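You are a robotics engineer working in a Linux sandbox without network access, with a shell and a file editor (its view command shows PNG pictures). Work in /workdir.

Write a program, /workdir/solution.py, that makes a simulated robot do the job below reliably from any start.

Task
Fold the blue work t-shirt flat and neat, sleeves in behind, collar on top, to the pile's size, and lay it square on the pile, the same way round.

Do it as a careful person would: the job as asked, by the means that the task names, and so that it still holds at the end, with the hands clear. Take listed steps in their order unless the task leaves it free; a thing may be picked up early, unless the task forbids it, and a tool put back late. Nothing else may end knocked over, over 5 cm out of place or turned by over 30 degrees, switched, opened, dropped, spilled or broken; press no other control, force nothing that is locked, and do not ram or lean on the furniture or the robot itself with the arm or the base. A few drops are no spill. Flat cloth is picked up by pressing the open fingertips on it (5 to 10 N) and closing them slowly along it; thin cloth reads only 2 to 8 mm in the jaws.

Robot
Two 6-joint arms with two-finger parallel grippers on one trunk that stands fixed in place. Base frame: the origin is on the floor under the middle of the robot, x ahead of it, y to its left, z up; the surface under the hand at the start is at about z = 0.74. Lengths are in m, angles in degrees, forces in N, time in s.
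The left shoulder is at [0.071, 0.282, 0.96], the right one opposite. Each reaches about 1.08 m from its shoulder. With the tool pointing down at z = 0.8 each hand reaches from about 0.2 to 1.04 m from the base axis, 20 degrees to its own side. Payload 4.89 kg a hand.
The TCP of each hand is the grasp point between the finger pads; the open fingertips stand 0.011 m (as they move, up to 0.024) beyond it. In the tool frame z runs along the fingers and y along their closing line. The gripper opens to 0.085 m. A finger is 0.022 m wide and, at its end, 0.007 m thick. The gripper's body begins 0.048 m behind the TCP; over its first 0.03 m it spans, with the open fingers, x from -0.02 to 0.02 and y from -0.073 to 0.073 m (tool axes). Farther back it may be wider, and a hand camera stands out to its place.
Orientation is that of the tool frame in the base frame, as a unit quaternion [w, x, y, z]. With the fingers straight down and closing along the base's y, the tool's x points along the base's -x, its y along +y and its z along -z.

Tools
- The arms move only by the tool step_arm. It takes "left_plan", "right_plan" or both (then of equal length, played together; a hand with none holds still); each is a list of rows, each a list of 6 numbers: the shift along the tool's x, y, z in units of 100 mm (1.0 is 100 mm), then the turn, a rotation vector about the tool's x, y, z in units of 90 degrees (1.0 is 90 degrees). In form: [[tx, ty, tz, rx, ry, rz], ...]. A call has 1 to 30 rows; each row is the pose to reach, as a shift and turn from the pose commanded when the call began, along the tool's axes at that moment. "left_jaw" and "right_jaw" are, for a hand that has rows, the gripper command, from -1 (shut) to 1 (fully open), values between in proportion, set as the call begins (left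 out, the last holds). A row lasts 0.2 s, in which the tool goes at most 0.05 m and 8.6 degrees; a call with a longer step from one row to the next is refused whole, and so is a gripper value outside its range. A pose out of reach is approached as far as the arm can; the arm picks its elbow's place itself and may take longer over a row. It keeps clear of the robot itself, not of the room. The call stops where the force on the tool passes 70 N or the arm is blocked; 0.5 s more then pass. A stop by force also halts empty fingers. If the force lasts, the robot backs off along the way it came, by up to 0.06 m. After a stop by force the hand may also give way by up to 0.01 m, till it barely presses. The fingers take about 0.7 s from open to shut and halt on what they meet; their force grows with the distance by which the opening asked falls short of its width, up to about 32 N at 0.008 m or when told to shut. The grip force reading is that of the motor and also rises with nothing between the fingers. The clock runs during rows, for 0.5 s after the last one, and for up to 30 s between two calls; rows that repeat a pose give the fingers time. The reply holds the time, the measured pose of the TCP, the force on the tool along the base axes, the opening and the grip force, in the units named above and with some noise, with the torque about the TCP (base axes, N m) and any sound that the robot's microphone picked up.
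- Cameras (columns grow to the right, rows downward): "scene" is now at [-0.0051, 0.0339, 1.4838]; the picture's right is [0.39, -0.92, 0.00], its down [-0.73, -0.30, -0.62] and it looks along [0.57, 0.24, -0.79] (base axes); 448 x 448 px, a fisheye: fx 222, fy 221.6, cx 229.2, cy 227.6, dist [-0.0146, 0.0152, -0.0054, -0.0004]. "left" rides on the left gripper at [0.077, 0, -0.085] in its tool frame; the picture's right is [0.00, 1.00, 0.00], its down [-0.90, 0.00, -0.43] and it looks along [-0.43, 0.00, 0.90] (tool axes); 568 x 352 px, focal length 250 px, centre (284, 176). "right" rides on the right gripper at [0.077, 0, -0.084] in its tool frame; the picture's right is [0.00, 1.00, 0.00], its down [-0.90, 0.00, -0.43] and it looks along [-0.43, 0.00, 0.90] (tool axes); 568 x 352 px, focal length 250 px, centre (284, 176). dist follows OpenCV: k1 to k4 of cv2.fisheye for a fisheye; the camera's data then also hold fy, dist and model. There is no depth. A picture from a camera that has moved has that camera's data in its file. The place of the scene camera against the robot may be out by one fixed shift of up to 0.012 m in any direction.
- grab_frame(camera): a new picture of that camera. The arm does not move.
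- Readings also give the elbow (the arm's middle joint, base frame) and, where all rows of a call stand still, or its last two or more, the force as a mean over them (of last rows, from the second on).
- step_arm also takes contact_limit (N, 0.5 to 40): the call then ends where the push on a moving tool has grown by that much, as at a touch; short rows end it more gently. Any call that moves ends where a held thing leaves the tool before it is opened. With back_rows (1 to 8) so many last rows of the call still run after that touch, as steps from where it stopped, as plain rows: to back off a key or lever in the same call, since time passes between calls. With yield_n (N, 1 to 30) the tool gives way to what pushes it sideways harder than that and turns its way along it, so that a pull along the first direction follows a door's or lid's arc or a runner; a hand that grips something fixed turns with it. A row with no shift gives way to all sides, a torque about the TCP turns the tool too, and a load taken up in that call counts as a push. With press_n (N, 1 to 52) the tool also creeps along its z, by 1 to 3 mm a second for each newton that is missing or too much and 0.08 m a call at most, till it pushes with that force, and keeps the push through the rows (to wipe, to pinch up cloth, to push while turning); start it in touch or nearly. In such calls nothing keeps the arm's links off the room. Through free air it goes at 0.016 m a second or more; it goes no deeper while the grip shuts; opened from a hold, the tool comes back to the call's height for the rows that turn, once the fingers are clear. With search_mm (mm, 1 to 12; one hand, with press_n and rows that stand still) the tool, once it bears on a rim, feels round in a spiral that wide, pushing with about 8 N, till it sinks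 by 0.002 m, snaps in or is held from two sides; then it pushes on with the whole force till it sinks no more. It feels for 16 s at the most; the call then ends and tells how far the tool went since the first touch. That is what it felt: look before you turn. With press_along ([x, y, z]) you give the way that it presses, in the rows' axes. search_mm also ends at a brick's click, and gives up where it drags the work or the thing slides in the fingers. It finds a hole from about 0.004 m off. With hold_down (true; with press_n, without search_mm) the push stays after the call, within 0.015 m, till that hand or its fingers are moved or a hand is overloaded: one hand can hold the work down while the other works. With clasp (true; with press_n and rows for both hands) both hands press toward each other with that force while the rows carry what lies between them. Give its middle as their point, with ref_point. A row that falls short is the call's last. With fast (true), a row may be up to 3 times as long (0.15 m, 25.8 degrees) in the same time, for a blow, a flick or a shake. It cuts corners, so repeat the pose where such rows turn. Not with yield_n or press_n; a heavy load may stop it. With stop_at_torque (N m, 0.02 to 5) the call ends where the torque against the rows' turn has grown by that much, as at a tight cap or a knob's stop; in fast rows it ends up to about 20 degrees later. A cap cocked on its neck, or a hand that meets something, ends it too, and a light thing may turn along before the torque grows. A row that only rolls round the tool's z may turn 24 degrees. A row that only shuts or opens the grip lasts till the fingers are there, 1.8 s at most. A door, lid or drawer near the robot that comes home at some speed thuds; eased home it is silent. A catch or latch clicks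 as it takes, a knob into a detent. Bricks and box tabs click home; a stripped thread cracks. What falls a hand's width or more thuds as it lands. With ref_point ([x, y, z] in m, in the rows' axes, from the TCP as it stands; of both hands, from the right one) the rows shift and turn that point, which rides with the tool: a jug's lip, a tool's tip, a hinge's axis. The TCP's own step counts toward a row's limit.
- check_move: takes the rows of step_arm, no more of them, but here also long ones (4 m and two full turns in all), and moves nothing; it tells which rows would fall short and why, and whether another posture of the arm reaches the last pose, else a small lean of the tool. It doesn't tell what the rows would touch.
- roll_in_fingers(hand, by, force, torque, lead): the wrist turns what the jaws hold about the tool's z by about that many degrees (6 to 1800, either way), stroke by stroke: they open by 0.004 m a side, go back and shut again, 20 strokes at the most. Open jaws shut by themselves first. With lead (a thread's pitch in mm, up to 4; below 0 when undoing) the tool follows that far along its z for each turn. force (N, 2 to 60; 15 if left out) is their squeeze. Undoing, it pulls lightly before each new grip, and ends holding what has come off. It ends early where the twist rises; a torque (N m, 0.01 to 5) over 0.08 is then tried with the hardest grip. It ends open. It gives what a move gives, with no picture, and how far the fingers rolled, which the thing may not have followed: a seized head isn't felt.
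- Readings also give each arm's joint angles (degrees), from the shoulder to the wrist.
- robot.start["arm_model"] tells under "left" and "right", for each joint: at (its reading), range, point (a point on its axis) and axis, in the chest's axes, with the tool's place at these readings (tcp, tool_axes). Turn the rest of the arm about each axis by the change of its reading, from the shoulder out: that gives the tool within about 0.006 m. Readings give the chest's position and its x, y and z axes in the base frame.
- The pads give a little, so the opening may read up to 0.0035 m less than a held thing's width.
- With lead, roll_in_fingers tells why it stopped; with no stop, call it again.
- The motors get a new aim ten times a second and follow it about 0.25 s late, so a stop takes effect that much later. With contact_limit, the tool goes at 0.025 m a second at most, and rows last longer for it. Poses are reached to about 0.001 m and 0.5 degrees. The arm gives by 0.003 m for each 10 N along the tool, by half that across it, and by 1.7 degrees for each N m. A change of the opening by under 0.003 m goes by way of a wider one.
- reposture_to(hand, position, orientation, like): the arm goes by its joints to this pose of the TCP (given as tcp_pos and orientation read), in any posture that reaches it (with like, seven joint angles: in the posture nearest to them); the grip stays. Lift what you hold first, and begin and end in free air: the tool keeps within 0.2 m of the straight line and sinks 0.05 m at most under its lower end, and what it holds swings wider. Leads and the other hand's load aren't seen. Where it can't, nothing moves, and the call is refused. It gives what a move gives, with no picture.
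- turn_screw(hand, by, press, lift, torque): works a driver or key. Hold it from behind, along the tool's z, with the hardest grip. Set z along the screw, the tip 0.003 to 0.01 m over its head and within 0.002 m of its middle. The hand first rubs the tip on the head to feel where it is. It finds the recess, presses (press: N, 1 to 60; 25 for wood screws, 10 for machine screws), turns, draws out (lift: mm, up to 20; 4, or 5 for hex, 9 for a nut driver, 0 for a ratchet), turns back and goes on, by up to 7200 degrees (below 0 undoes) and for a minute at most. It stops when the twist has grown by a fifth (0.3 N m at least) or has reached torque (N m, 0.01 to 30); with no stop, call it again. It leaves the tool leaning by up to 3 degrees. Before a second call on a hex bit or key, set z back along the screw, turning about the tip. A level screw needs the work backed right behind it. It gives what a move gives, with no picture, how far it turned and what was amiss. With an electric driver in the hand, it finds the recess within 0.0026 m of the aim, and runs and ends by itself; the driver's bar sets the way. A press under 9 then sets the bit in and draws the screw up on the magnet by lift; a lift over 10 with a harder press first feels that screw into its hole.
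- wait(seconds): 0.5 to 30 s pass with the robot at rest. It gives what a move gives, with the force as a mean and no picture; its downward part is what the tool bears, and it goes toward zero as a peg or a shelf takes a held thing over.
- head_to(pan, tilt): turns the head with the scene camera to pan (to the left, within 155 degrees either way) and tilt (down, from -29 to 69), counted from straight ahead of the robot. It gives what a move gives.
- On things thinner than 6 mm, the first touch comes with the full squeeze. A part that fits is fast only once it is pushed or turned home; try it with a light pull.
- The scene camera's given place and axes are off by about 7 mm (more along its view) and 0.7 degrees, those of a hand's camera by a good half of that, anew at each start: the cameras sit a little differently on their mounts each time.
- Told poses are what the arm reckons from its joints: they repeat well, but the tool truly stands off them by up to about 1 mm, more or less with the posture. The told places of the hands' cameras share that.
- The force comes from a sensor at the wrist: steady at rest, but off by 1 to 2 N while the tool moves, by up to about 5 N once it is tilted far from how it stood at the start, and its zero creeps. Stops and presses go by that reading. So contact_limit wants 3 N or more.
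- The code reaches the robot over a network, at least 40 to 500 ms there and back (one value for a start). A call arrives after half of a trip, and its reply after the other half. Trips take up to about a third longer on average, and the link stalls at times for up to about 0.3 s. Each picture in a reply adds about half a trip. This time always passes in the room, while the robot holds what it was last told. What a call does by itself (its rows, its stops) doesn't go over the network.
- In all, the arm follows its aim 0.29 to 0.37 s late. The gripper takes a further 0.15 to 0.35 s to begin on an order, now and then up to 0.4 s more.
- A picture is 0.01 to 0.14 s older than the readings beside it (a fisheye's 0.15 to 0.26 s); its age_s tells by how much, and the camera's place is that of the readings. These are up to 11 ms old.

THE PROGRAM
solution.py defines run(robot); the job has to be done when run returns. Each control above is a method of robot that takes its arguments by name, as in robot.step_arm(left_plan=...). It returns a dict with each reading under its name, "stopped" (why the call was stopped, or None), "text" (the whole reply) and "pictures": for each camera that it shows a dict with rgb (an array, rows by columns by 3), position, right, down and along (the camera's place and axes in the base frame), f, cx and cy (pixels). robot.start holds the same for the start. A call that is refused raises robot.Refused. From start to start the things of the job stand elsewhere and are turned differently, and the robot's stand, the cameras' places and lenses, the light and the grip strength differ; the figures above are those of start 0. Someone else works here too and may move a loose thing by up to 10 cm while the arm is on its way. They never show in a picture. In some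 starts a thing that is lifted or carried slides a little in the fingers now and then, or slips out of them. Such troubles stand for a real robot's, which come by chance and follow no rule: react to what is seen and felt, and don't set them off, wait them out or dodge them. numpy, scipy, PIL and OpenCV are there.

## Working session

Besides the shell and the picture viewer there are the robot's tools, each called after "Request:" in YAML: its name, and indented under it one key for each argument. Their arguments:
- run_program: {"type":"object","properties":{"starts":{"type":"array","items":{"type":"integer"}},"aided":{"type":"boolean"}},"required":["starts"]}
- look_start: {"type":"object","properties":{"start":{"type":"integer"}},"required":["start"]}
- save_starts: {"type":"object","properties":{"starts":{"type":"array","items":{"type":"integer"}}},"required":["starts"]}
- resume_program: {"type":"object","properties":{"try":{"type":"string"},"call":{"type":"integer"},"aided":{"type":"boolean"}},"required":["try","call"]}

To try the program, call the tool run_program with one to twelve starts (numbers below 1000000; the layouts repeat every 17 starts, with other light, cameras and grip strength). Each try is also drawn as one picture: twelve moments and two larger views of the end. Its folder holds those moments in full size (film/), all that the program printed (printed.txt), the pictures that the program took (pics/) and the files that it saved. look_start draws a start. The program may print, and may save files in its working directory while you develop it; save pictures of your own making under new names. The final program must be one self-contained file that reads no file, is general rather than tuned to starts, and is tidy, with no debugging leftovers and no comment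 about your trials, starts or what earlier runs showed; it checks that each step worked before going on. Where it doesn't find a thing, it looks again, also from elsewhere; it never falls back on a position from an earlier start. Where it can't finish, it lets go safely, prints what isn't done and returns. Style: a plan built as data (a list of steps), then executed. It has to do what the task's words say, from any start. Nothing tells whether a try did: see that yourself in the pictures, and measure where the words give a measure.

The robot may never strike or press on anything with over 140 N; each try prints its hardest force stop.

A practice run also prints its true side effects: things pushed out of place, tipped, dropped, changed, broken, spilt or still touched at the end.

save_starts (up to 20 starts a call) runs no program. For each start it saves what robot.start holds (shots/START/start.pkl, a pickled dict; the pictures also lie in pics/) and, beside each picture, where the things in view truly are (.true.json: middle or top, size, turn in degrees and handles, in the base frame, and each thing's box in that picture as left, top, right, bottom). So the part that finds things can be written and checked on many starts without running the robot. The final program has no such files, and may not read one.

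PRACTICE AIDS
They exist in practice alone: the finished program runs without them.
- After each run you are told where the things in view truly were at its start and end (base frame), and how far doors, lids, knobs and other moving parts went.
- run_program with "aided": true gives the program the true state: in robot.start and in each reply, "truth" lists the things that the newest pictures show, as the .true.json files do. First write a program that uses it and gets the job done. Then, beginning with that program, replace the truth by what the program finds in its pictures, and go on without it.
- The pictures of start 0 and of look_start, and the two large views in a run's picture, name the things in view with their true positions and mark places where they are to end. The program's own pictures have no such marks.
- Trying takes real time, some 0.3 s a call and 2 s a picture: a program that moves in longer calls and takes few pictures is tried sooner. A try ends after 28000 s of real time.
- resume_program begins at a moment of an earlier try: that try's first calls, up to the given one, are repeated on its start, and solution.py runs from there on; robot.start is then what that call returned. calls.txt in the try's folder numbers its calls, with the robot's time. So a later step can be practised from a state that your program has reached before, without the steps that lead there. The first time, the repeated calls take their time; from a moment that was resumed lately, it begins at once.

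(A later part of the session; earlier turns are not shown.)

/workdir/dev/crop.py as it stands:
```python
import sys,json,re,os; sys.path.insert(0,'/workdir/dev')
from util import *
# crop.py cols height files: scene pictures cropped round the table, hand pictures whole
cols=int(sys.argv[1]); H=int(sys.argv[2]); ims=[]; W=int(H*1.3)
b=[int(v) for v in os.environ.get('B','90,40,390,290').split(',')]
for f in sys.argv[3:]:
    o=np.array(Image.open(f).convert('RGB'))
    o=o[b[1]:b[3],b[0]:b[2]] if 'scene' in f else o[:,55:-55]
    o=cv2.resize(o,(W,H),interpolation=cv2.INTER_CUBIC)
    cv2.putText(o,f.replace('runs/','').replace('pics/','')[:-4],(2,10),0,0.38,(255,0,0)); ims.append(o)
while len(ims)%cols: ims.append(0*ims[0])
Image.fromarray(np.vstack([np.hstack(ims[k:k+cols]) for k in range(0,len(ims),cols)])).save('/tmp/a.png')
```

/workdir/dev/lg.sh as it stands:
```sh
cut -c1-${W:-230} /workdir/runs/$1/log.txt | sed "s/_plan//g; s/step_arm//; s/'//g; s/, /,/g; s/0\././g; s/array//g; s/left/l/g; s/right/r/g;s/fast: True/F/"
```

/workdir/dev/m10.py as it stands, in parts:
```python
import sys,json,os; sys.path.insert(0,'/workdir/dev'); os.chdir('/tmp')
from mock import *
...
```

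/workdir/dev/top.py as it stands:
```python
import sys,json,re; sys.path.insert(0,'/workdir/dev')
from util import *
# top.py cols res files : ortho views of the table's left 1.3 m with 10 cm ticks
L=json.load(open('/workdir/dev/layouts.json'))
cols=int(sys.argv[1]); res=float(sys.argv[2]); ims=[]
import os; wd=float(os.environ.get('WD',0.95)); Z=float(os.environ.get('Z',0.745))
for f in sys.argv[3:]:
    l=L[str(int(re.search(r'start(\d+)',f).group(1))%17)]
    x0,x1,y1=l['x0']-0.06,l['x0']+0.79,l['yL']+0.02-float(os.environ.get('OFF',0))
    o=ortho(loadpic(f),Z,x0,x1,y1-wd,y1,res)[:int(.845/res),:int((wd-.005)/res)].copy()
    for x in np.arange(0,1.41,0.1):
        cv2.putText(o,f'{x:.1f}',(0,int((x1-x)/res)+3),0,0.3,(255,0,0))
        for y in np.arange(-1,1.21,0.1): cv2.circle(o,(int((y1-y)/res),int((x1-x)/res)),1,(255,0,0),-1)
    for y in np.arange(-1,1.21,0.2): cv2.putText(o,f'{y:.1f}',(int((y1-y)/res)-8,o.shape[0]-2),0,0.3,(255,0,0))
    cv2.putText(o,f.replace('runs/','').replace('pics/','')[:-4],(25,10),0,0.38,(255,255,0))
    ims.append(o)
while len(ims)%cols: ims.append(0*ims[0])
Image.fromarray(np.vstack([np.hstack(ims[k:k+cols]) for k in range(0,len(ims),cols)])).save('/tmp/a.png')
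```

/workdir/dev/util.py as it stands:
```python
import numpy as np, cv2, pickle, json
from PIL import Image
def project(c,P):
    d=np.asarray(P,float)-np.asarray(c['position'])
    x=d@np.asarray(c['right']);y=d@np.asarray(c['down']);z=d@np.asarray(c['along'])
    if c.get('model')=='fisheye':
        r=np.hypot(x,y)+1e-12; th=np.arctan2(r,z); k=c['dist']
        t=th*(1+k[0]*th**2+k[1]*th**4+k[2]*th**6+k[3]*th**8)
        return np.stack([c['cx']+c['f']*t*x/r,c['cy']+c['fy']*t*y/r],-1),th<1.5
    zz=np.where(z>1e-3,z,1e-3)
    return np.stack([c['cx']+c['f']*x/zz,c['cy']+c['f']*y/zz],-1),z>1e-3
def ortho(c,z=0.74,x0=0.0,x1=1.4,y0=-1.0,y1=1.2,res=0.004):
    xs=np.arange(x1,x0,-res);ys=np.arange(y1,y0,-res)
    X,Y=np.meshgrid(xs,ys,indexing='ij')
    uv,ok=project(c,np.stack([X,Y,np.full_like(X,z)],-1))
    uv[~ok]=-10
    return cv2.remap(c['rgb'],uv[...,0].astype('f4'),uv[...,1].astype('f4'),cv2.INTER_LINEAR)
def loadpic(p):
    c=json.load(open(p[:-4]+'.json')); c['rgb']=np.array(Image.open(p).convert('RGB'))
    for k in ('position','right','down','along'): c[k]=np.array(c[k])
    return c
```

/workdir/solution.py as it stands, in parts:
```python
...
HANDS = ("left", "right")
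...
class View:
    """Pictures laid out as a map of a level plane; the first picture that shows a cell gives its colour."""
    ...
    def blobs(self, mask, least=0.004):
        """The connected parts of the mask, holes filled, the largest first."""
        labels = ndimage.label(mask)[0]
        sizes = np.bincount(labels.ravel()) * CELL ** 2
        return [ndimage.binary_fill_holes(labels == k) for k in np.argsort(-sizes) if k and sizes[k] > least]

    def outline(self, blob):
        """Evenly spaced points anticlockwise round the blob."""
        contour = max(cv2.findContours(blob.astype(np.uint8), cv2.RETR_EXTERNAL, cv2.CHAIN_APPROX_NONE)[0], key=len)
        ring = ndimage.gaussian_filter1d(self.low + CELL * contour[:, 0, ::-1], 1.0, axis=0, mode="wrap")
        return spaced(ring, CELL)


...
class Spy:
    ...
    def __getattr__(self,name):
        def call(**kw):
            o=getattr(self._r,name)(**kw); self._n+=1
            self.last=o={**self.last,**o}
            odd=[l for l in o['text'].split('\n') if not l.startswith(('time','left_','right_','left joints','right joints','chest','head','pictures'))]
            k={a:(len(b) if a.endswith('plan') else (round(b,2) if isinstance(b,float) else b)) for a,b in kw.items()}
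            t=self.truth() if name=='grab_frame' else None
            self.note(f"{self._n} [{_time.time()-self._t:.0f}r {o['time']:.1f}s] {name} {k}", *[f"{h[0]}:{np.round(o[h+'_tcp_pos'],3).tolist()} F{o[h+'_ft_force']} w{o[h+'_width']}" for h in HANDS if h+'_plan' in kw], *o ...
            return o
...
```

View /tmp/a.png

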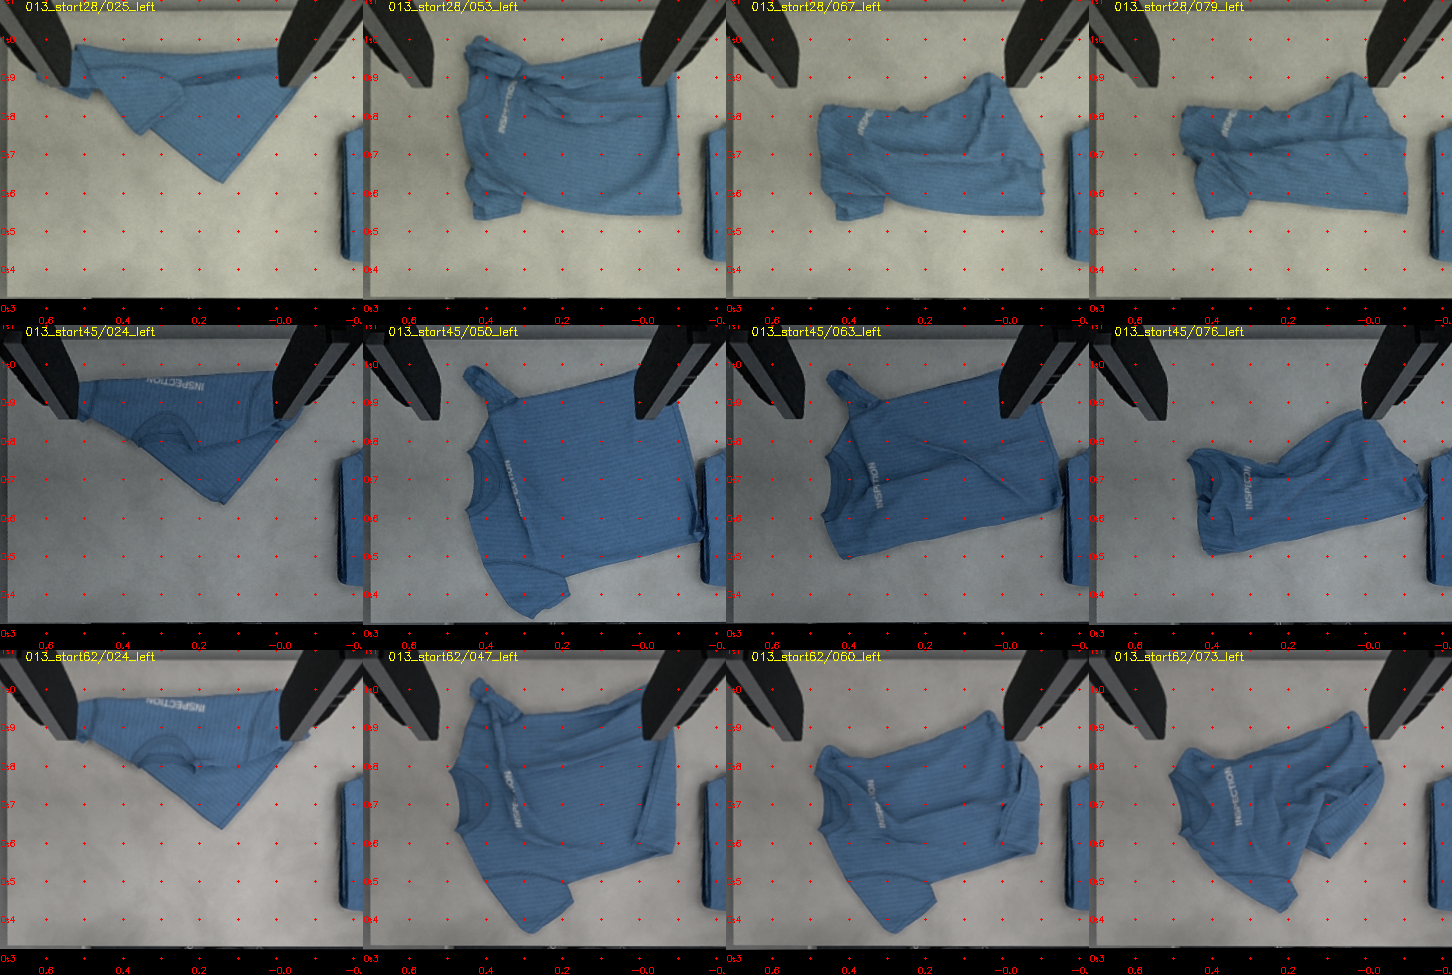

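```bash
cd /workdir; rm -f /tmp/a.png; python3 dev/top.py 4 0.0026 $(for n in 96 113 130 79; do ls runs/013_start$n/pics/*_left.png | tail -n +2 | head -4; done); cp /tmp/a.png /tmp/b.png; W=260 sh dev/lg.sh 013_start130 | tail -5; W=200 sh dev/lg.sh 013_start45 | tail -4; for n in 28 62; do W=200 sh dev/lg.sh 013_start$n | grep -A4 take | cut -c1-170; done; B=60,0,400,260 python3 dev/crop.py 3 330 runs/013_start28/pics/08[4-9]_scene.png  runs/013_start96/pics/06[4-9]_scene.png runs/013_start45/pics/04[3-7]_scene.png runs/013_start62/pics/04[0-4]_scene.png
```

```text
take {l: ([ .664, .167, .766,-6.362, 9.938,-1.108]),r: ([ .799, .152, .766,-6.362,-9.938, 1.108])} [np.float64(.011000000000000024),np.float64(-.05061798239561188)] .017493179882159756
46 [1251r 134.8s]  {F,r: 8,r_jaw: -.06,l: 8,l_jaw: -.06} l:[.662,.166,.796] F[-.2,.3,.6] w.04 r:[.799,.152,.797] F[-.6,-.4,-.5] w.04 
47 [1266r 136.5s]  {r: 3,l: 3} l:[.663,.166,.774] F[-3.1,-1.3,16.8] w.0407 r:[.799,.15,.77] F[-2.2,-3.8,5.0] w.0407 
48 [1348r 142.5s]  {l: 1,l_jaw: -1.0,r: 1,r_jaw: -1.0} l:[.664,.166,.774] F[-3.8,-.6,19.3] w.0069 r:[.799,.152,.769] F[.3,1.0,3.6] w.0064 
49 [1402r 147.1s]  {r: 20,l: 20} l:[.656,.098,.977] F[.5,-.5,.2] w.0036 r:[.79,.084,.986] F[-.9,2.3,-.8] w.0043 the r forearm leant on something,up to 42 N hardest press of base,trunk or arm so far: 33 N
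62 [1175r 14.1s]  {F,r: 8,r_jaw: -.06,l: 8,l_jaw: -.06} l:[.602,.054,.796] F[-.2,.3,.5] w.0405 r:[.821,.105,.796] F[-.8,1.0,
63 [1183r 141.7s]  {r: 3,l: 3} l:[.602,.054,.766] F[-.5,.6,2.2] w.0405 r:[.822,.104,.771] F[-.2,-3.2,8.5] w.042 
64 [1204r 144.5s]  {l: 1,l_jaw: -1.0,r: 1,r_jaw: -1.0} l:[.602,.054,.768] F[-.7,.8,5.2] w.004 r:[.821,.106,.768] F[.3,.5,4.6] w.0 
65 [1215r 145.9s]  {r: 10,l: 10} l:[.603,.054,.806] F[-.2,.2,.3] w.004 r:[.822,.106,.806] F[-.2,-.2,-1.1] w.0 stopped in row 3 (r hand): the held
2 [1r 1.2s] grab_frame {camera: scene} taken ([[.436,.127,.742],[.567,.083,.741],[.469,.001,.743],[.506,.153,.741]],[.701,.038,.749],.13,.881)
3 [2r 3.2s]  {F,l: 3} l:[.45,.4,1.15] F[-.4,-.1,.2] w.0851 
grasp {r: ([  .447,  .122,  .764,-25.844,  .   , -.   ])}
4 [4r 5.3s]  {F,r: 6,r_jaw: -.06} r:[.447,.122,.795] F[-.1,.1,-.1] w.04 
5 [16r 6.8s]  {r: 3} r:[.447,.122,.766] F[.0,-.1,2.9] w.04 
--
9 [211r 21.6s] grab_frame {camera: scene} taken ([[.615,-.284,1.132],[.668,-.127,.794],[.707,.084,.741],[.625,-.05,.764]],[.737,-.028,.742],.2,1.143)
10 [216r 21.6s] grab_frame {camera: l} taken ([[.615,-.284,1.132],[.668,-.127,.794],[.707,.084,.741],[.625,-.05,.764]],[.737,-.028,.742],.2,1.143)
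grasp {l: ([   .704,   .069,   .764,-102.074,  -.   ,  -.   ])}
11 [246r 24.7s]  {F,l: 7,l_jaw: -.06} l:[.703,.069,.795] F[.0,.2,-.1] w.04 
12 [265r 26.2s]  {l: 3} l:[.704,.069,.769] F[-.9,.7,8.8] w.0405 
13 [319r 29.3s]  {l: 1,l_jaw: -1.0} l:[.704,.069,.77] F[-2.7,-.6,11.0] w.0035 
--
19 [491r 44.3s] grab_frame {camera: l} taken ([[.941,-.103,.749],[.626,.146,.742],[.93,.633,.747],[.766,.381,.745]],[.894,.566,.748],.41,.786)
20 [493r 44.3s] grab_frame {camera: scene} taken ([[.941,-.103,.749],[.626,.146,.742],[.93,.633,.747],[.766,.381,.745]],[.894,.566,.748],.41,.786)
grasp {l: ([ .928, .618, .764,83.115, 2.397,19.856])}
21 [500r 47.9s]  {F,l: 9,l_jaw: -.06} l:[.928,.618,.795] F[-.2,.4,-.1] w.0405 
22 [518r 49.4s]  {l: 3} l:[.929,.618,.77] F[-.5,.3,8.6] w.0405 
23 [606r 55.4s]  {l: 1,l_jaw: -1.0} l:[.928,.619,.771] F[-2.7,.1,1.8] w.004 
--
25 [651r 58.5s] grab_frame {camera: scene} taken ([[.974,.001,.747],[.62,.137,.742],[.739,.642,.927],[.671,.414,.752]],[.758,.629,.81],.39,.946)
grasp {r: ([ .633, .145, .764,31.752, .   , .   ])}
26 [685r 62.1s]  {F,r: 7,r_jaw: -.06} r:[.633,.145,.795] F[.3,.1,-.1] w.0405 
27 [706r 64.6s]  {r: 3} r:[.634,.145,.765] F[.5,-.8,1.6] w.0407 
28 [752r 7.5s]  {r: 1,r_jaw: -1.0} r:[.634,.145,.767] F[.1,-.7,4.7] w.0029 
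--
35 [860r 84.5s] grab_frame {camera: scene} taken ([[.396,-.089,1.001],[.35,-.078,1.467],[.361,.443,1.461],[.391,.423,.97]],[.401,.447,1.353],.16,1.487)
36 [905r 9.1s]  {r: 21,l: 21} l:[.987,.439,.776] F[-.7,-.1,.8] w.0035 r:[.987,-.07,.776] F[-.4,-.5,-.6] w.0029 
37 [920r 91.8s]  {l: 1,l_jaw: -.18,r: 1,r_jaw: -.18} l:[.987,.439,.776] F[.5,.2,.2] w.0343 r:[.987,-.069,.776] F[.2,-.4,-1.0] w.0348 
38 [930r 93.2s]  {r: 2,l: 2} l:[.987,.439,.845] F[.1,.3,-.1] w.0348 r:[.987,-.07,.844] F[.2,-.9,-1.2] w.0348 
39 [937r 96.2s]  {F,r: 6,l: 6,l_jaw: 1.0} l:[.598,.271,1.3] F[-.1,-.1,.1] w.0851 r:[.45,-.3,1.15] F[-.1,.0,-.2] w.0348 
40 [938r 96.2s] grab_frame {camera: l} taken ([[.574,-.095,.742],[.997,-.082,.754],[.966,.451,.753],[.564,.429,.741]],[.891,.441,.742],.66,.795)
41 [939r 96.2s] grab_frame {camera: scene} taken ([[.574,-.095,.742],[.997,-.082,.754],[.966,.451,.753],[.564,.429,.741]],[.891,.441,.742],.66,.795)
grasp {l: ([.823,.452,.764,9.052,.   ,.   ]),r: ([.887,.047,.764,9.052,9.875,1.573])}
42 [951r 10.9s]  {F,r: 8,r_jaw: -.18,l: 8,l_jaw: -.18} l:[.822,.453,.795] F[-.1,-.2,.3] w.0356 r:[.887,.046,.795] F[.2,-.1,
43 [962r 102.4s]  {r: 3,l: 3} l:[.823,.453,.768] F[-.1,-.4,5.7] w.0356 r:[.887,.047,.767] F[.8,.5,2.9] w.0348 
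44 [1016r 108.3s]  {l: 1,l_jaw: -1.0,r: 1,r_jaw: -1.0} l:[.823,.452,.769] F[-.6,-2.0,8.7] w.0055 r:[.887,.047,.768] F[.0,-.3,5.1] w.0048 
--
46 [1043r 111.3s] grab_frame {camera: scene} taken ([[.574,-.095,.742],[.684,.004,.815],[.809,.284,.749],[.563,.43,.741]],[.607,.448,.919],.29,.987)
47 [1065r 114.3s]  {r: 8,l: 8} l:[.816,.457,.778] F[-1.2,-.3,1.5] w.0035 r:[.884,.04,.778] F[-1.0,-.2,.8] w.0024 
48 [1077r 116.0s]  {l: 1,l_jaw: -.06,r: 1,r_jaw: -.06} l:[.816,.458,.777] F[.1,-.1,-.1] w.0405 r:[.884,.04,.777] F[.3,.0,-.3] w.0405 
49 [1084r 117.4s]  {r: 2,l: 2} l:[.817,.458,.847] F[.0,.0,-.2] w.0405 r:[.884,.04,.847] F[.4,-.4,-.7] w.0405 
50 [1086r 119.9s]  {F,r: 6,l: 6,l_jaw: 1.0} l:[.597,.27,1.3] F[-.3,-.2,-.3] w.0847 r:[.45,-.3,1.149] F[-.4,-.1,.2] w.0405 
51 [1087r 119.9s] grab_frame {camera: l} taken ([[.571,-.094,.742],[.781,.025,.745],[.814,.286,.745],[.563,.43,.741]],[.785,.48,.742],.46,.781)
grasp {l: ([.529,.398,.764,9.052,.   ,.   ]),r: ([ .554,-.086, .764, 9.052, .   , .   ])}
52 [1089r 122.5s]  {F,r: 6,r_jaw: -.18,l: 6,l_jaw: -.18} l:[.53,.399,.796] F[.3,.6,.4] w.0348 r:[.554,-.085,.795] F[.4,-.2,
53 [1094r 124.0s]  {r: 3,l: 3} l:[.529,.399,.765] F[-.3,-.5,2.5] w.0348 r:[.554,-.086,.765] F[.0,-.2,1.8] w.0352 
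54 [1132r 13.0s]  {l: 1,l_jaw: -1.0,r: 1,r_jaw: -1.0} l:[.53,.399,.766] F[-.2,.2,5.2] w.0035 r:[.554,-.085,.766] F[-.1,1.2,3.9] w.0029 
--
56 [1156r 132.9s] grab_frame {camera: scene} taken ([[.793,-.059,.961],[.781,.025,.745],[.814,.286,.745],[.763,.443,.949]],[.785,.48,.742],.25,.986)
57 [1176r 135.8s]  {r: 8,l: 8} l:[.534,.406,.778] F[.5,-.2,.1] w.0035 r:[.56,-.09,.777] F[.6,.2,-.1] w.0029 
58 [1186r 137.5s]  {l: 1,l_jaw: -.06,r: 1,r_jaw: -.06} l:[.533,.405,.778] F[.0,-.2,-.2] w.0407 r:[.56,-.09,.777] F[.1,-.4,.0] w.0396 
59 [1188r 138.9s]  {r: 2,l: 2} l:[.533,.405,.847] F[-.3,.0,-.1] w.0407 r:[.56,-.09,.847] F[.5,-.3,-.2] w.0396 
60 [1190r 141.0s]  {F,r: 4,l: 4,l_jaw: 1.0} l:[.597,.27,1.3] F[-.1,.2,.0] w.0851 r:[.45,-.3,1.15] F[-.1,.0,-.2] w.0396 
61 [1191r 141.0s] grab_frame {camera: l} taken ([[.57,-.102,.75],[.781,.025,.745],[.814,.286,.745],[.572,.404,.741]],[.784,.48,.742],.44,.798)
take {l: ([.583,.075,.766,9.052,9.875,1.573]),r: ([ .835, .115, .766, 9.052,-9.875,-1.573])} [np.float64(.011000000000000024),np.float64(-.06642966321672639)] 
62 [1195r 143.9s]  {F,r: 8,r_jaw: -.06,l: 8,l_jaw: -.06} l:[.584,.075,.797] F[.3,.7,-.4] w.0405 r:[.836,.116,.797] F[.4,-.2,
63 [1205r 145.5s]  {r: 3,l: 3} l:[.583,.075,.767] F[.2,.5,1.5] w.0407 r:[.836,.115,.772] F[-1.3,-1.7,9.0] w.04 
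64 [1258r 151.4s]  {l: 1,l_jaw: -1.0,r: 1,r_jaw: -1.0} l:[.583,.074,.769] F[.2,-.1,3.9] w.0035 r:[.836,.116,.772] F[.8,-.3,7.2] w.0048 
65 [1285r 154.4s]  {r: 10,l: 10} l:[.583,.075,1.21] F[.2,.0,-.9] w.0035 r:[.836,.115,1.21] F[1.4,-.5,-2.6] w.0044 
66 [1288r 154.4s] grab_frame {camera: scene} taken ([[.517,.065,1.029],[.867,.088,.938],[.89,.118,.826],[.553,.082,.814]],[.871,.186,.777],.13,1.202)
67 [1321r 159.6s]  {r: 19,l: 19} l:[.806,-.159,1.21] F[.3,.9,-1.6] w.0033 r:[.81,-.415,1.21] F[-.3,-.1,-1.2] w.004 
68 [1323r 159.6s] grab_frame {camera: scene} taken ([[.817,-.098,1.027],[.762,-.426,.926],[.771,-.459,.813],[.813,-.153,.815]],[.854,-.443,.765],.12,1.199)
69 [1354r 164.0s]  {r: 14,l: 14} l:[.426,-.166,.82] F[.2,-.4,-.2] w.0033 r:[.43,-.421,.82] F[1.3,-.1,1.0] w.0044 
70 [1357r 164.0s] grab_frame {camera: scene} taken ([[.567,-.132,.746],[.622,-.433,.777],[.753,-.446,.745],[.774,-.152,.744]],[.83,-.443,.746],.41,.825)
71 [1373r 166.1s]  {l: 1,l_jaw: .06,r: 1,r_jaw: .06} l:[.426,-.166,.82] F[.2,-.4,-.3] w.0444 r:[.43,-.421,.82] F[-.2,-.2,-.1] w.0449 
72 [1384r 167.4s]  {r: 2,l: 2} l:[.426,-.166,.89] F[-.3,.0,-.1] w.0449 r:[.43,-.421,.89] F[.2,.2,-.5] w.0449 
73 [1386r 169.8s]  {F,r: 6,r_jaw: 1.0,l: 6} l:[.5,.35,1.15] F[.0,-.2,.2] w.0449 r:[.558,-.29,1.12] F[-.3,-.4,.1] w.0847 
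74 [1387r 169.8s] grab_frame {camera: r} taken ([[.569,-.132,.749],[.622,-.433,.777],[.753,-.446,.744],[.774,-.152,.744]],[.83,-.442,.746],.41,.824)
75 [1388r 169.8s] grab_frame {camera: scene} taken ([[.569,-.132,.749],[.622,-.433,.777],[.753,-.446,.744],[.774,-.152,.744]],[.83,-.442,.746],.41,.824)
2 [2r 1.2s] grab_frame {camera: scene} taken ([[.436,.127,.742],[.567,.083,.741],[.469,.001,.743],[.506,.153,.741]],[.701,.038,.749],.13,.881)
3 [4r 3.5s]  {F,l: 2} l:[.452,.4,1.15] F[.2,-.4,-1.2] w.0853 
grasp {r: ([  .447,  .122,  .764,-25.844,  .   , -.   ])}
4 [13r 6.6s]  {F,r: 7,r_jaw: -.06} r:[.448,.122,.795] F[-.2,.0,-.1] w.04 
5 [25r 8.0s]  {r: 3} r:[.448,.122,.766] F[-.5,.3,4.3] w.04 
--
9 [193r 19.2s] grab_frame {camera: scene} taken ([[.617,-.285,1.128],[.567,-.21,.781],[.718,.065,.755],[.599,-.328,1.03]],[.617,-.171,.782],.16,1.139)
10 [196r 19.2s] grab_frame {camera: l} taken ([[.617,-.285,1.128],[.567,-.21,.781],[.718,.065,.755],[.608,-.335,1.029]],[.617,-.172,.782],.16,1.139)
grasp {l: ([   .714,   .05 ,   .764,-104.378,  -.   ,  -.   ])}
11 [224r 21.8s]  {F,l: 7,l_jaw: -.06} l:[.715,.05,.795] F[.5,.0,.2] w.04 
12 [240r 23.2s]  {l: 3} l:[.716,.05,.766] F[-.5,-.1,4.0] w.0405 
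13 [257r 24.8s]  {l: 1,l_jaw: -1.0} l:[.716,.05,.767] F[-1.6,.5,6.6] w.0032 
--
19 [404r 39.8s] grab_frame {camera: l} taken ([[.939,-.104,.77],[.634,.148,.744],[.955,.62,.762],[.864,-.053,.749]],[.807,.29,.746],.4,.786)
20 [406r 39.8s] grab_frame {camera: scene} taken ([[.939,-.104,.77],[.634,.148,.744],[.955,.62,.762],[.864,-.053,.749]],[.807,.29,.746],.4,.786)
grasp {l: ([ .953, .605, .764,81.274, 1.517, 9.884])}
21 [409r 43.2s]  {F,l: 9,l_jaw: -.06} l:[.953,.606,.796] F[.8,.1,-.1] w.0397 
22 [416r 44.6s]  {l: 3} l:[.953,.605,.766] F[.9,.4,2.4] w.04 
23 [432r 46.1s]  {l: 1,l_jaw: -1.0} l:[.953,.605,.768] F[-1.5,.2,4.6] w.0032 
--
25 [458r 48.3s] grab_frame {camera: scene} taken ([[.969,-.03,.775],[.625,.143,.745],[.758,.635,.945],[.896,.012,.757]],[.753,.325,.746],.37,.95)
grasp {r: ([ .64 , .146, .764,12.08 , .   , .   ])}
26 [488r 51.6s]  {F,r: 7,r_jaw: -.06} r:[.64,.145,.795] F[.1,-.3,.2] w.04 
27 [510r 53.9s]  {r: 3} r:[.639,.146,.765] F[.3,-1.0,1.3] w.04 
28 [574r 59.7s]  {r: 1,r_jaw: -1.0} r:[.64,.147,.766] F[-.8,.6,3.9] w.0032 
--
31 [668r 67.3s] grab_frame {camera: scene} taken ([[.293,-.039,1.032],[.348,-.052,1.465],[.359,.437,1.482],[.406,.309,.796]],[.38,.475,1.136],.15,1.489)
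32 [717r 72.6s]  {r: 21,l: 21} l:[.987,.425,.776] F[.0,-.9,-.4] w.0032 r:[.987,-.055,.775] F[-1.6,.9,2.2] w.0024 
33 [730r 74.2s]  {l: 1,l_jaw: -.18,r: 1,r_jaw: -.18} l:[.987,.425,.776] F[.0,-.8,-.2] w.0348 r:[.986,-.055,.775] F[-1.8,-.4,1.5] w.0356
34 [739r 75.5s]  {r: 2,l: 2} l:[.987,.425,.846] F[.1,-.2,-.2] w.0351 r:[.986,-.055,.845] F[-1.8,.0,1.5] w.0356 
35 [745r 78.6s]  {F,r: 6,l: 6,l_jaw: 1.0} l:[.597,.27,1.3] F[-.3,-.6,-1.4] w.0853 r:[.45,-.3,1.15] F[-.1,-.5,.2] w.0356 
36 [746r 78.6s] grab_frame {camera: l} taken ([[.604,.025,.75],[.994,-.067,.749],[1.004,.438,.756],[.372,.306,.744]],[.711,.477,.742],.76,.779)
37 [747r 78.6s] grab_frame {camera: scene} taken ([[.604,.025,.75],[.994,-.067,.749],[1.004,.438,.756],[.372,.306,.744]],[.711,.477,.742],.76,.779)
grasp {l: ([ .816, .46 , .764,12.334, .   , .   ]),r: ([ .908, .042, .764,12.334,19.538, 4.272])}
38 [749r 81.7s]  {F,r: 8,r_jaw: -.18,l: 8,l_jaw: -.18} l:[.816,.46,.795] F[-.4,-.7,.1] w.0351 r:[.907,.043,.794] F[-.7,.1,1
39 [762r 84.0s]  {r: 3,l: 3} l:[.816,.46,.766] F[-1.3,-.5,3.4] w.0351 r:[.907,.043,.767] F[-1.0,-.3,5.4] w.0356 
40 [816r 89.7s]  {l: 1,l_jaw: -1.0,r: 1,r_jaw: -1.0} l:[.817,.46,.767] F[-.3,-1.0,5.4] w.0073 r:[.908,.043,.768] F[-1.9,.0,7.0] w.0035 
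--
42 [848r 93.4s] grab_frame {camera: scene} taken ([[.604,.025,.75],[.725,-.043,.84],[.636,.363,.755],[.373,.306,.745]],[.576,.445,.891],.32,.99)
43 [872r 96.3s]  {r: 9,l: 9} l:[.811,.465,.777] F[-.3,-.3,.2] w.0035 r:[.904,.035,.778] F[-1.7,-.3,1.9] w.0032 
44 [885r 97.9s]  {l: 1,l_jaw: -.06,r: 1,r_jaw: -.06} l:[.81,.465,.777] F[-.5,.2,-.8] w.0405 r:[.904,.036,.777] F[-.5,-.2,1.1] w.0405 
45 [895r 99.1s]  {r: 2,l: 2} l:[.811,.465,.847] F[1.0,.0,-.5] w.0405 r:[.904,.036,.847] F[-.7,-.1,.5] w.0405 
46 [898r 101.2s]  {F,r: 6,l: 6,l_jaw: 1.0} l:[.597,.27,1.301] F[.3,-.3,.0] w.0848 r:[.449,-.3,1.15] F[-.3,-.5,.1] w.0405 
47 [899r 101.2s] grab_frame {camera: l} taken ([[.604,.025,.75],[.853,-.008,.757],[.662,.368,.746],[.373,.306,.745]],[.712,.472,.742],.59,.782)
grasp {l: ([ .562, .415, .764,12.334, .   , .   ]),r: ([ .426, .206, .764,12.334, .   , .   ])}
48 [902r 104.8s]  {F,r: 8,r_jaw: -.18,l: 8,l_jaw: -.18} l:[.563,.416,.794] F[.3,.0,.0] w.0348 r:[.426,.206,.794] F[-.5,-.4,
49 [909r 106.2s]  {r: 3,l: 3} l:[.562,.416,.765] F[-.4,-.2,4.6] w.0348 r:[.426,.206,.766] F[-.4,.3,2.2] w.0356 
50 [968r 112.0s]  {l: 1,l_jaw: -1.0,r: 1,r_jaw: -1.0} l:[.562,.415,.767] F[1.5,.3,7.4] w.0027 r:[.426,.207,.766] F[.3,.2,4.3] w.0035 
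--
52 [1000r 115.8s] grab_frame {camera: scene} taken ([[.65,.154,.769],[.851,-.008,.757],[.662,.37,.744],[.646,.318,.904]],[.804,.505,.829],.33,.986)
53 [1017r 118.5s]  {r: 8,l: 8} l:[.566,.423,.778] F[.4,-1.3,.2] w.0019 r:[.432,.202,.776] F[.8,1.0,.8] w.0035 
54 [1027r 12.1s]  {l: 1,l_jaw: -.06,r: 1,r_jaw: -.06} l:[.566,.423,.778] F[.8,-.1,-.2] w.04 r:[.432,.202,.777] F[-.3,-.6,.2] w.0405 
55 [1031r 121.3s]  {r: 2,l: 2} l:[.566,.423,.847] F[.1,.1,-1.2] w.04 r:[.432,.202,.847] F[-.1,-.2,-.1] w.0405 
56 [1032r 123.1s]  {F,r: 5,l: 5,l_jaw: 1.0} l:[.596,.271,1.3] F[-.3,.1,-.8] w.0853 r:[.449,-.3,1.15] F[.2,.0,.0] w.0405 
57 [1033r 123.1s] grab_frame {camera: l} taken ([[.65,.159,.749],[.851,-.008,.757],[.652,.366,.741],[.461,.26,.741]],[.701,.491,.742],.48,.783)
take {l: ([ .592, .089, .766,12.334, 9.769, 2.136]),r: ([ .865, .149, .766,12.334,-9.769,-2.136])} [np.float64(.011000000000000024),np.float64(-.11121391858505
58 [1038r 125.8s]  {F,r: 8,r_jaw: -.06,l: 8,l_jaw: -.06} l:[.593,.09,.796] F[.7,.1,-.8] w.04 r:[.865,.149,.794] F[-.5,-.3,0
59 [1054r 128.3s]  {r: 3,l: 3} l:[.593,.089,.768] F[.2,-.9,2.8] w.04 r:[.866,.149,.77] F[-.5,-1.0,7.4] w.0405 
60 [1107r 134.1s]  {l: 1,l_jaw: -1.0,r: 1,r_jaw: -1.0} l:[.593,.09,.77] F[.4,-1.6,6.3] w.0041 r:[.866,.148,.769] F[-1.5,-2.1,6.3] w.0032 
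61 [1132r 136.9s]  {r: 10,l: 10} l:[.592,.09,1.21] F[-.2,-.2,-1.3] w.0024 r:[.866,.148,1.209] F[-2.5,.1,2.4] w.0019 
62 [1134r 136.9s] grab_frame {camera: scene} taken ([[.627,.139,1.145],[.896,.105,.924],[.863,.138,.862],[.579,.149,.741]],[.85,.234,.742],.16,1.201)
63 [1165r 141.7s]  {r: 19,l: 19} l:[.824,.29,1.17] F[.2,-.8,-1.2] w.0024 r:[.83,.011,1.169] F[-.7,.4,.2] w.0019 
64 [1166r 141.7s] grab_frame {camera: scene} taken ([[.867,.255,1.102],[.731,.005,.891],[.811,.026,.808],[.701,.265,.741]],[.873,.187,.747],.17,1.162)
65 [1192r 145.5s]  {r: 14,l: 14} l:[.445,.29,.78] F[1.0,.4,-.2] w.0027 r:[.449,.01,.78] F[.7,.0,.0] w.0019 
66 [1194r 145.5s] grab_frame {camera: scene} taken ([[.489,.229,.764],[.64,.015,.742],[.728,.018,.751],[.689,.266,.741]],[.859,.158,.76],.35,.815)
67 [1204r 147.3s]  {l: 1,l_jaw: .06,r: 1,r_jaw: .06} l:[.445,.29,.78] F[.5,.7,-.4] w.0456 r:[.449,.01,.78] F[.0,-.7,.2] w.0448 
68 [1211r 148.7s]  {r: 2,l: 2} l:[.445,.29,.85] F[.0,.2,-1.0] w.0456 r:[.448,.01,.85] F[.1,.3,.4] w.0448 
69 [1213r 15.5s]  {F,r: 5,l: 5,l_jaw: 1.0} l:[.597,.27,1.3] F[-.6,.3,-1.4] w.0853 r:[.45,-.3,1.15] F[.3,-.1,.7] w.0448 
70 [1214r 15.5s] grab_frame {camera: l} taken ([[.47,.22,.744],[.64,.015,.742],[.73,.017,.751],[.689,.266,.741]],[.859,.158,.76],.35,.814)
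take {l: ([  .759,  .265,  .768,-9.   , -.   ,-1.   ]),r: ([ .759,-.018, .768,9.   , .   ,1.   ])} [np.float64(.013000000000000025),np.float64(.013000000
71 [1218r 153.1s]  {F,r: 7,r_jaw: -.06,l: 7,l_jaw: -.06} l:[.76,.266,.799] F[.8,.1,.1] w.04 r:[.759,-.018,.797] F[-.3,-.7,0
72 [1228r 154.5s]  {r: 3,l: 3} l:[.76,.266,.77] F[-.1,-.9,2.1] w.04 r:[.759,-.018,.769] F[-.2,-.3,2.0] w.04 
73 [1283r 16.3s]  {l: 1,l_jaw: -1.0,r: 1,r_jaw: -1.0} l:[.76,.266,.77] F[.0,-.5,3.0] w.0049 r:[.758,-.018,.768] F[-.4,-.1,3.1] w.0043 
74 [1307r 163.0s]  {r: 9,l: 9} l:[.639,.266,1.165] F[.0,.3,-1.6] w.0043 r:[.639,-.018,1.165] F[-.1,-.3,-.6] w.0041 
75 [1309r 163.0s] grab_frame {camera: scene} taken ([[.551,.213,.743],[.642,.015,.742],[.669,-.038,1.037],[.667,.3,1.039]],[.717,.075,.968],.17,1.155)
76 [1334r 166.8s]  {r: 14,l: 14} l:[.385,-.153,1.165] F[.7,-.2,-1.2] w.0043 r:[.39,-.436,1.164] F[-.5,.0,-.2] w.0043 
77 [1336r 166.8s] grab_frame {camera: scene} taken ([[.388,-.089,.742],[.6,-.197,.784],[.428,-.451,1.038],[.416,-.117,1.04]],[.461,-.337,.968],.22,1.155)
78 [1386r 171.1s]  {r: 12,l: 12} l:[.684,-.148,.815] F[.0,.3,-.3] w.0043 r:[.688,-.431,.815] F[-1.1,-.2,2.6] w.0043 
79 [1388r 171.1s] grab_frame {camera: scene} taken ([[.389,-.087,.742],[.601,-.197,.781],[.591,-.448,.754],[.608,-.131,.759]],[.566,-.354,.784],.31,.849)
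80 [1402r 172.9s]  {l: 1,l_jaw: .06,r: 1,r_jaw: .06} l:[.684,-.148,.815] F[.4,-.2,-.1] w.0443 r:[.688,-.431,.814] F[.1,-.2,.3] w.0443
81 [1411r 174.1s]  {r: 2,l: 2} l:[.684,-.148,.884] F[.4,.0,-1.4] w.0443 r:[.688,-.431,.885] F[-.7,.2,-.2] w.0443 
82 [1414r 177.0s]  {F,r: 6,r_jaw: 1.0,l: 6} l:[.5,.35,1.15] F[-.1,.5,-1.0] w.0443 r:[.557,-.291,1.12] F[-.4,-1.1,-.2] w.0853 
83 [1415r 177.0s] grab_frame {camera: r} taken ([[.389,-.087,.742],[.601,-.197,.781],[.587,-.448,.751],[.606,-.132,.758]],[.566,-.354,.784],.31,.849)
84 [1415r 177.0s] grab_frame {camera: scene} taken ([[.389,-.087,.742],[.601,-.197,.781],[.587,-.448,.751],[.606,-.132,.758]],[.566,-.354,.784],.31,.849)
```

View /tmp/b.png

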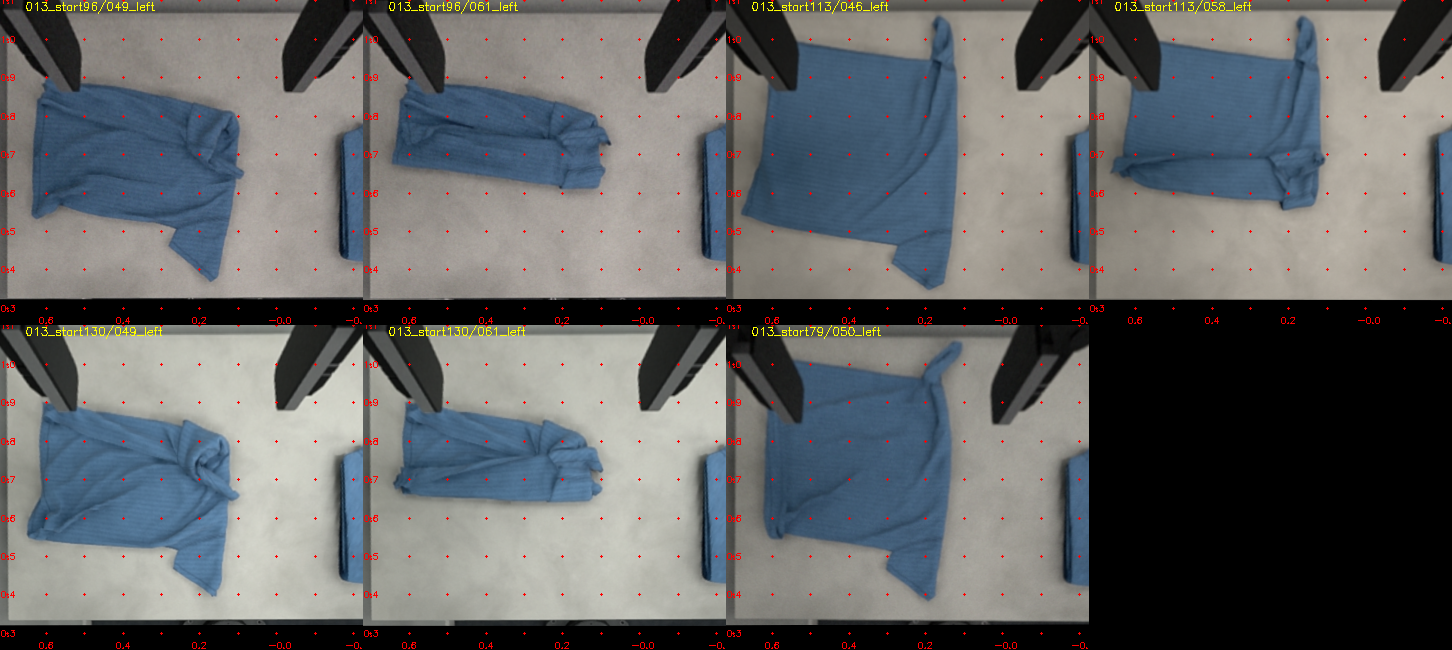

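View /tmp/a.png

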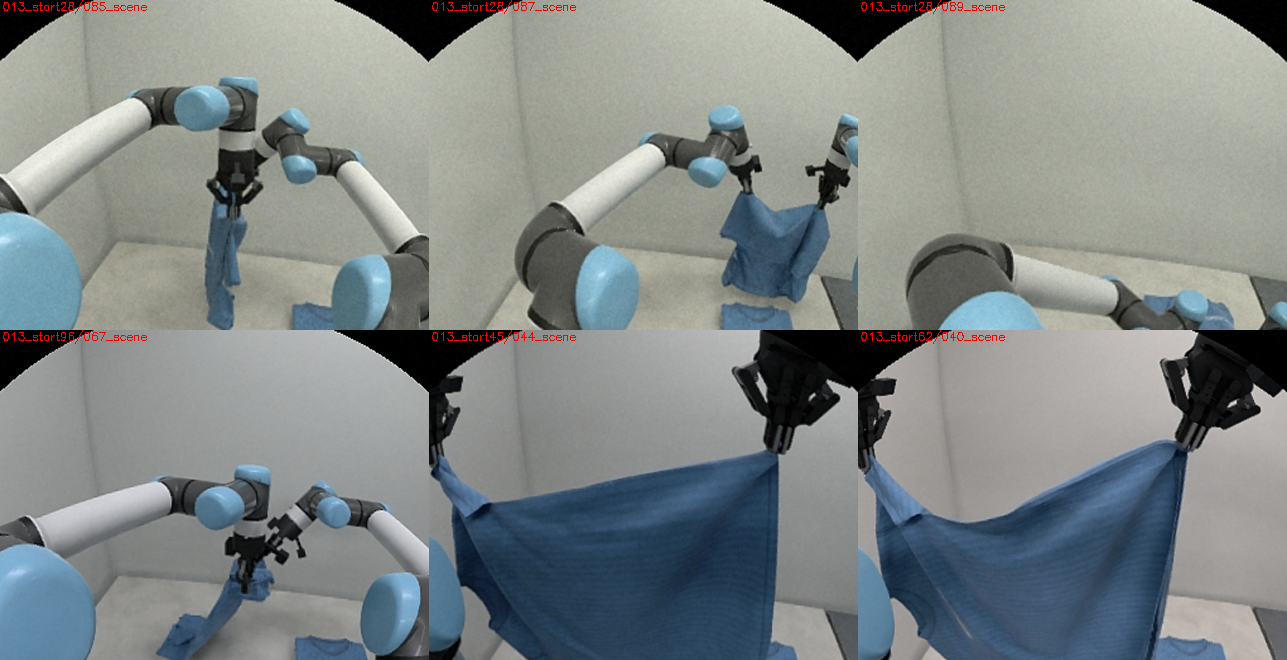

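```bash
cd /workdir
cat > /tmp/v.py <<'E'
import sys,time,glob,json; sys.path.insert(0,'/workdir/dev'); sys.path.insert(0,'/workdir')
from util import loadpic,Image,ortho
from solution import *
C=[]
for n in range(17):
  t=json.load(open(f'shots/{n}/pics/000_scene.true.json'))['things'][0]
  for h in HANDS:
    c=loadpic(f'shots/{n}/pics/000_{h}.png'); C.append((np.linalg.norm(c['position'][:2]-np.array(t['centre'][:2])+[.1,0]),n,h,c,t))
C.sort(key=lambda x:x[0]); ims=[]
for d,n,h,c,t in C[:4]:
    x,y=t['centre'][:2]; o=ortho(c,.745,x-.2,x+.2,y-.2,y+.2,.00125)[:320,:320].copy()
    for k,p in enumerate(t['own_corners']): cv2.putText(o,str(k),(int((y+.2-p[1])/.00125),int((x+.2-p[0])/.00125)),0,.4,(255,0,0))
    ims.append(o)
for n in (79,96,113,130):
    c=loadpic(glob.glob(f'runs/013_start{n}/pics/010_scene.png')[0]); ims.append(ortho(c,.745,.35,.99,-.2,.44,.002)[:320,:320])
Image.fromarray(np.vstack([np.hstack(ims[k:k+4]) for k in (0,4)])).save('/tmp/a.png')
c=loadpic('runs/009_start28/pics/059_left.png'); v=View([c],(0.25,-0.12),(1.12,0.75),0.745); o=v.outline(v.blobs(v.cloth)[0])
m=o[(o[:,0]<0.5)]; m=m[np.argsort(m[:,1])]; print(np.round([[y,np.interp(.245+y,m[:,1],m[:,0]),np.interp(.245-y,m[:,1],m[:,0])] for y in (0,.02,.04,.06,.07,.075,.08,.09,.1,.12,.15,.19,.25)],3).tolist())
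E
rm -f /tmp/a.png; python3 /tmp/v.py
```

```text
[[0.0, 0.402, 0.402], [0.02, 0.4, 0.402], [0.04, 0.397, 0.397], [0.06, 0.392, 0.391], [0.07, 0.388, 0.389], [0.075, 0.386, 0.393], [0.08, 0.386, 0.397], [0.09, 0.395, 0.403], [0.1, 0.401, 0.408], [0.12, 0.411, 0.416], [0.15, 0.424, 0.427], [0.19, 0.441, 0.45], [0.25, 0.473, 0.492]]
```

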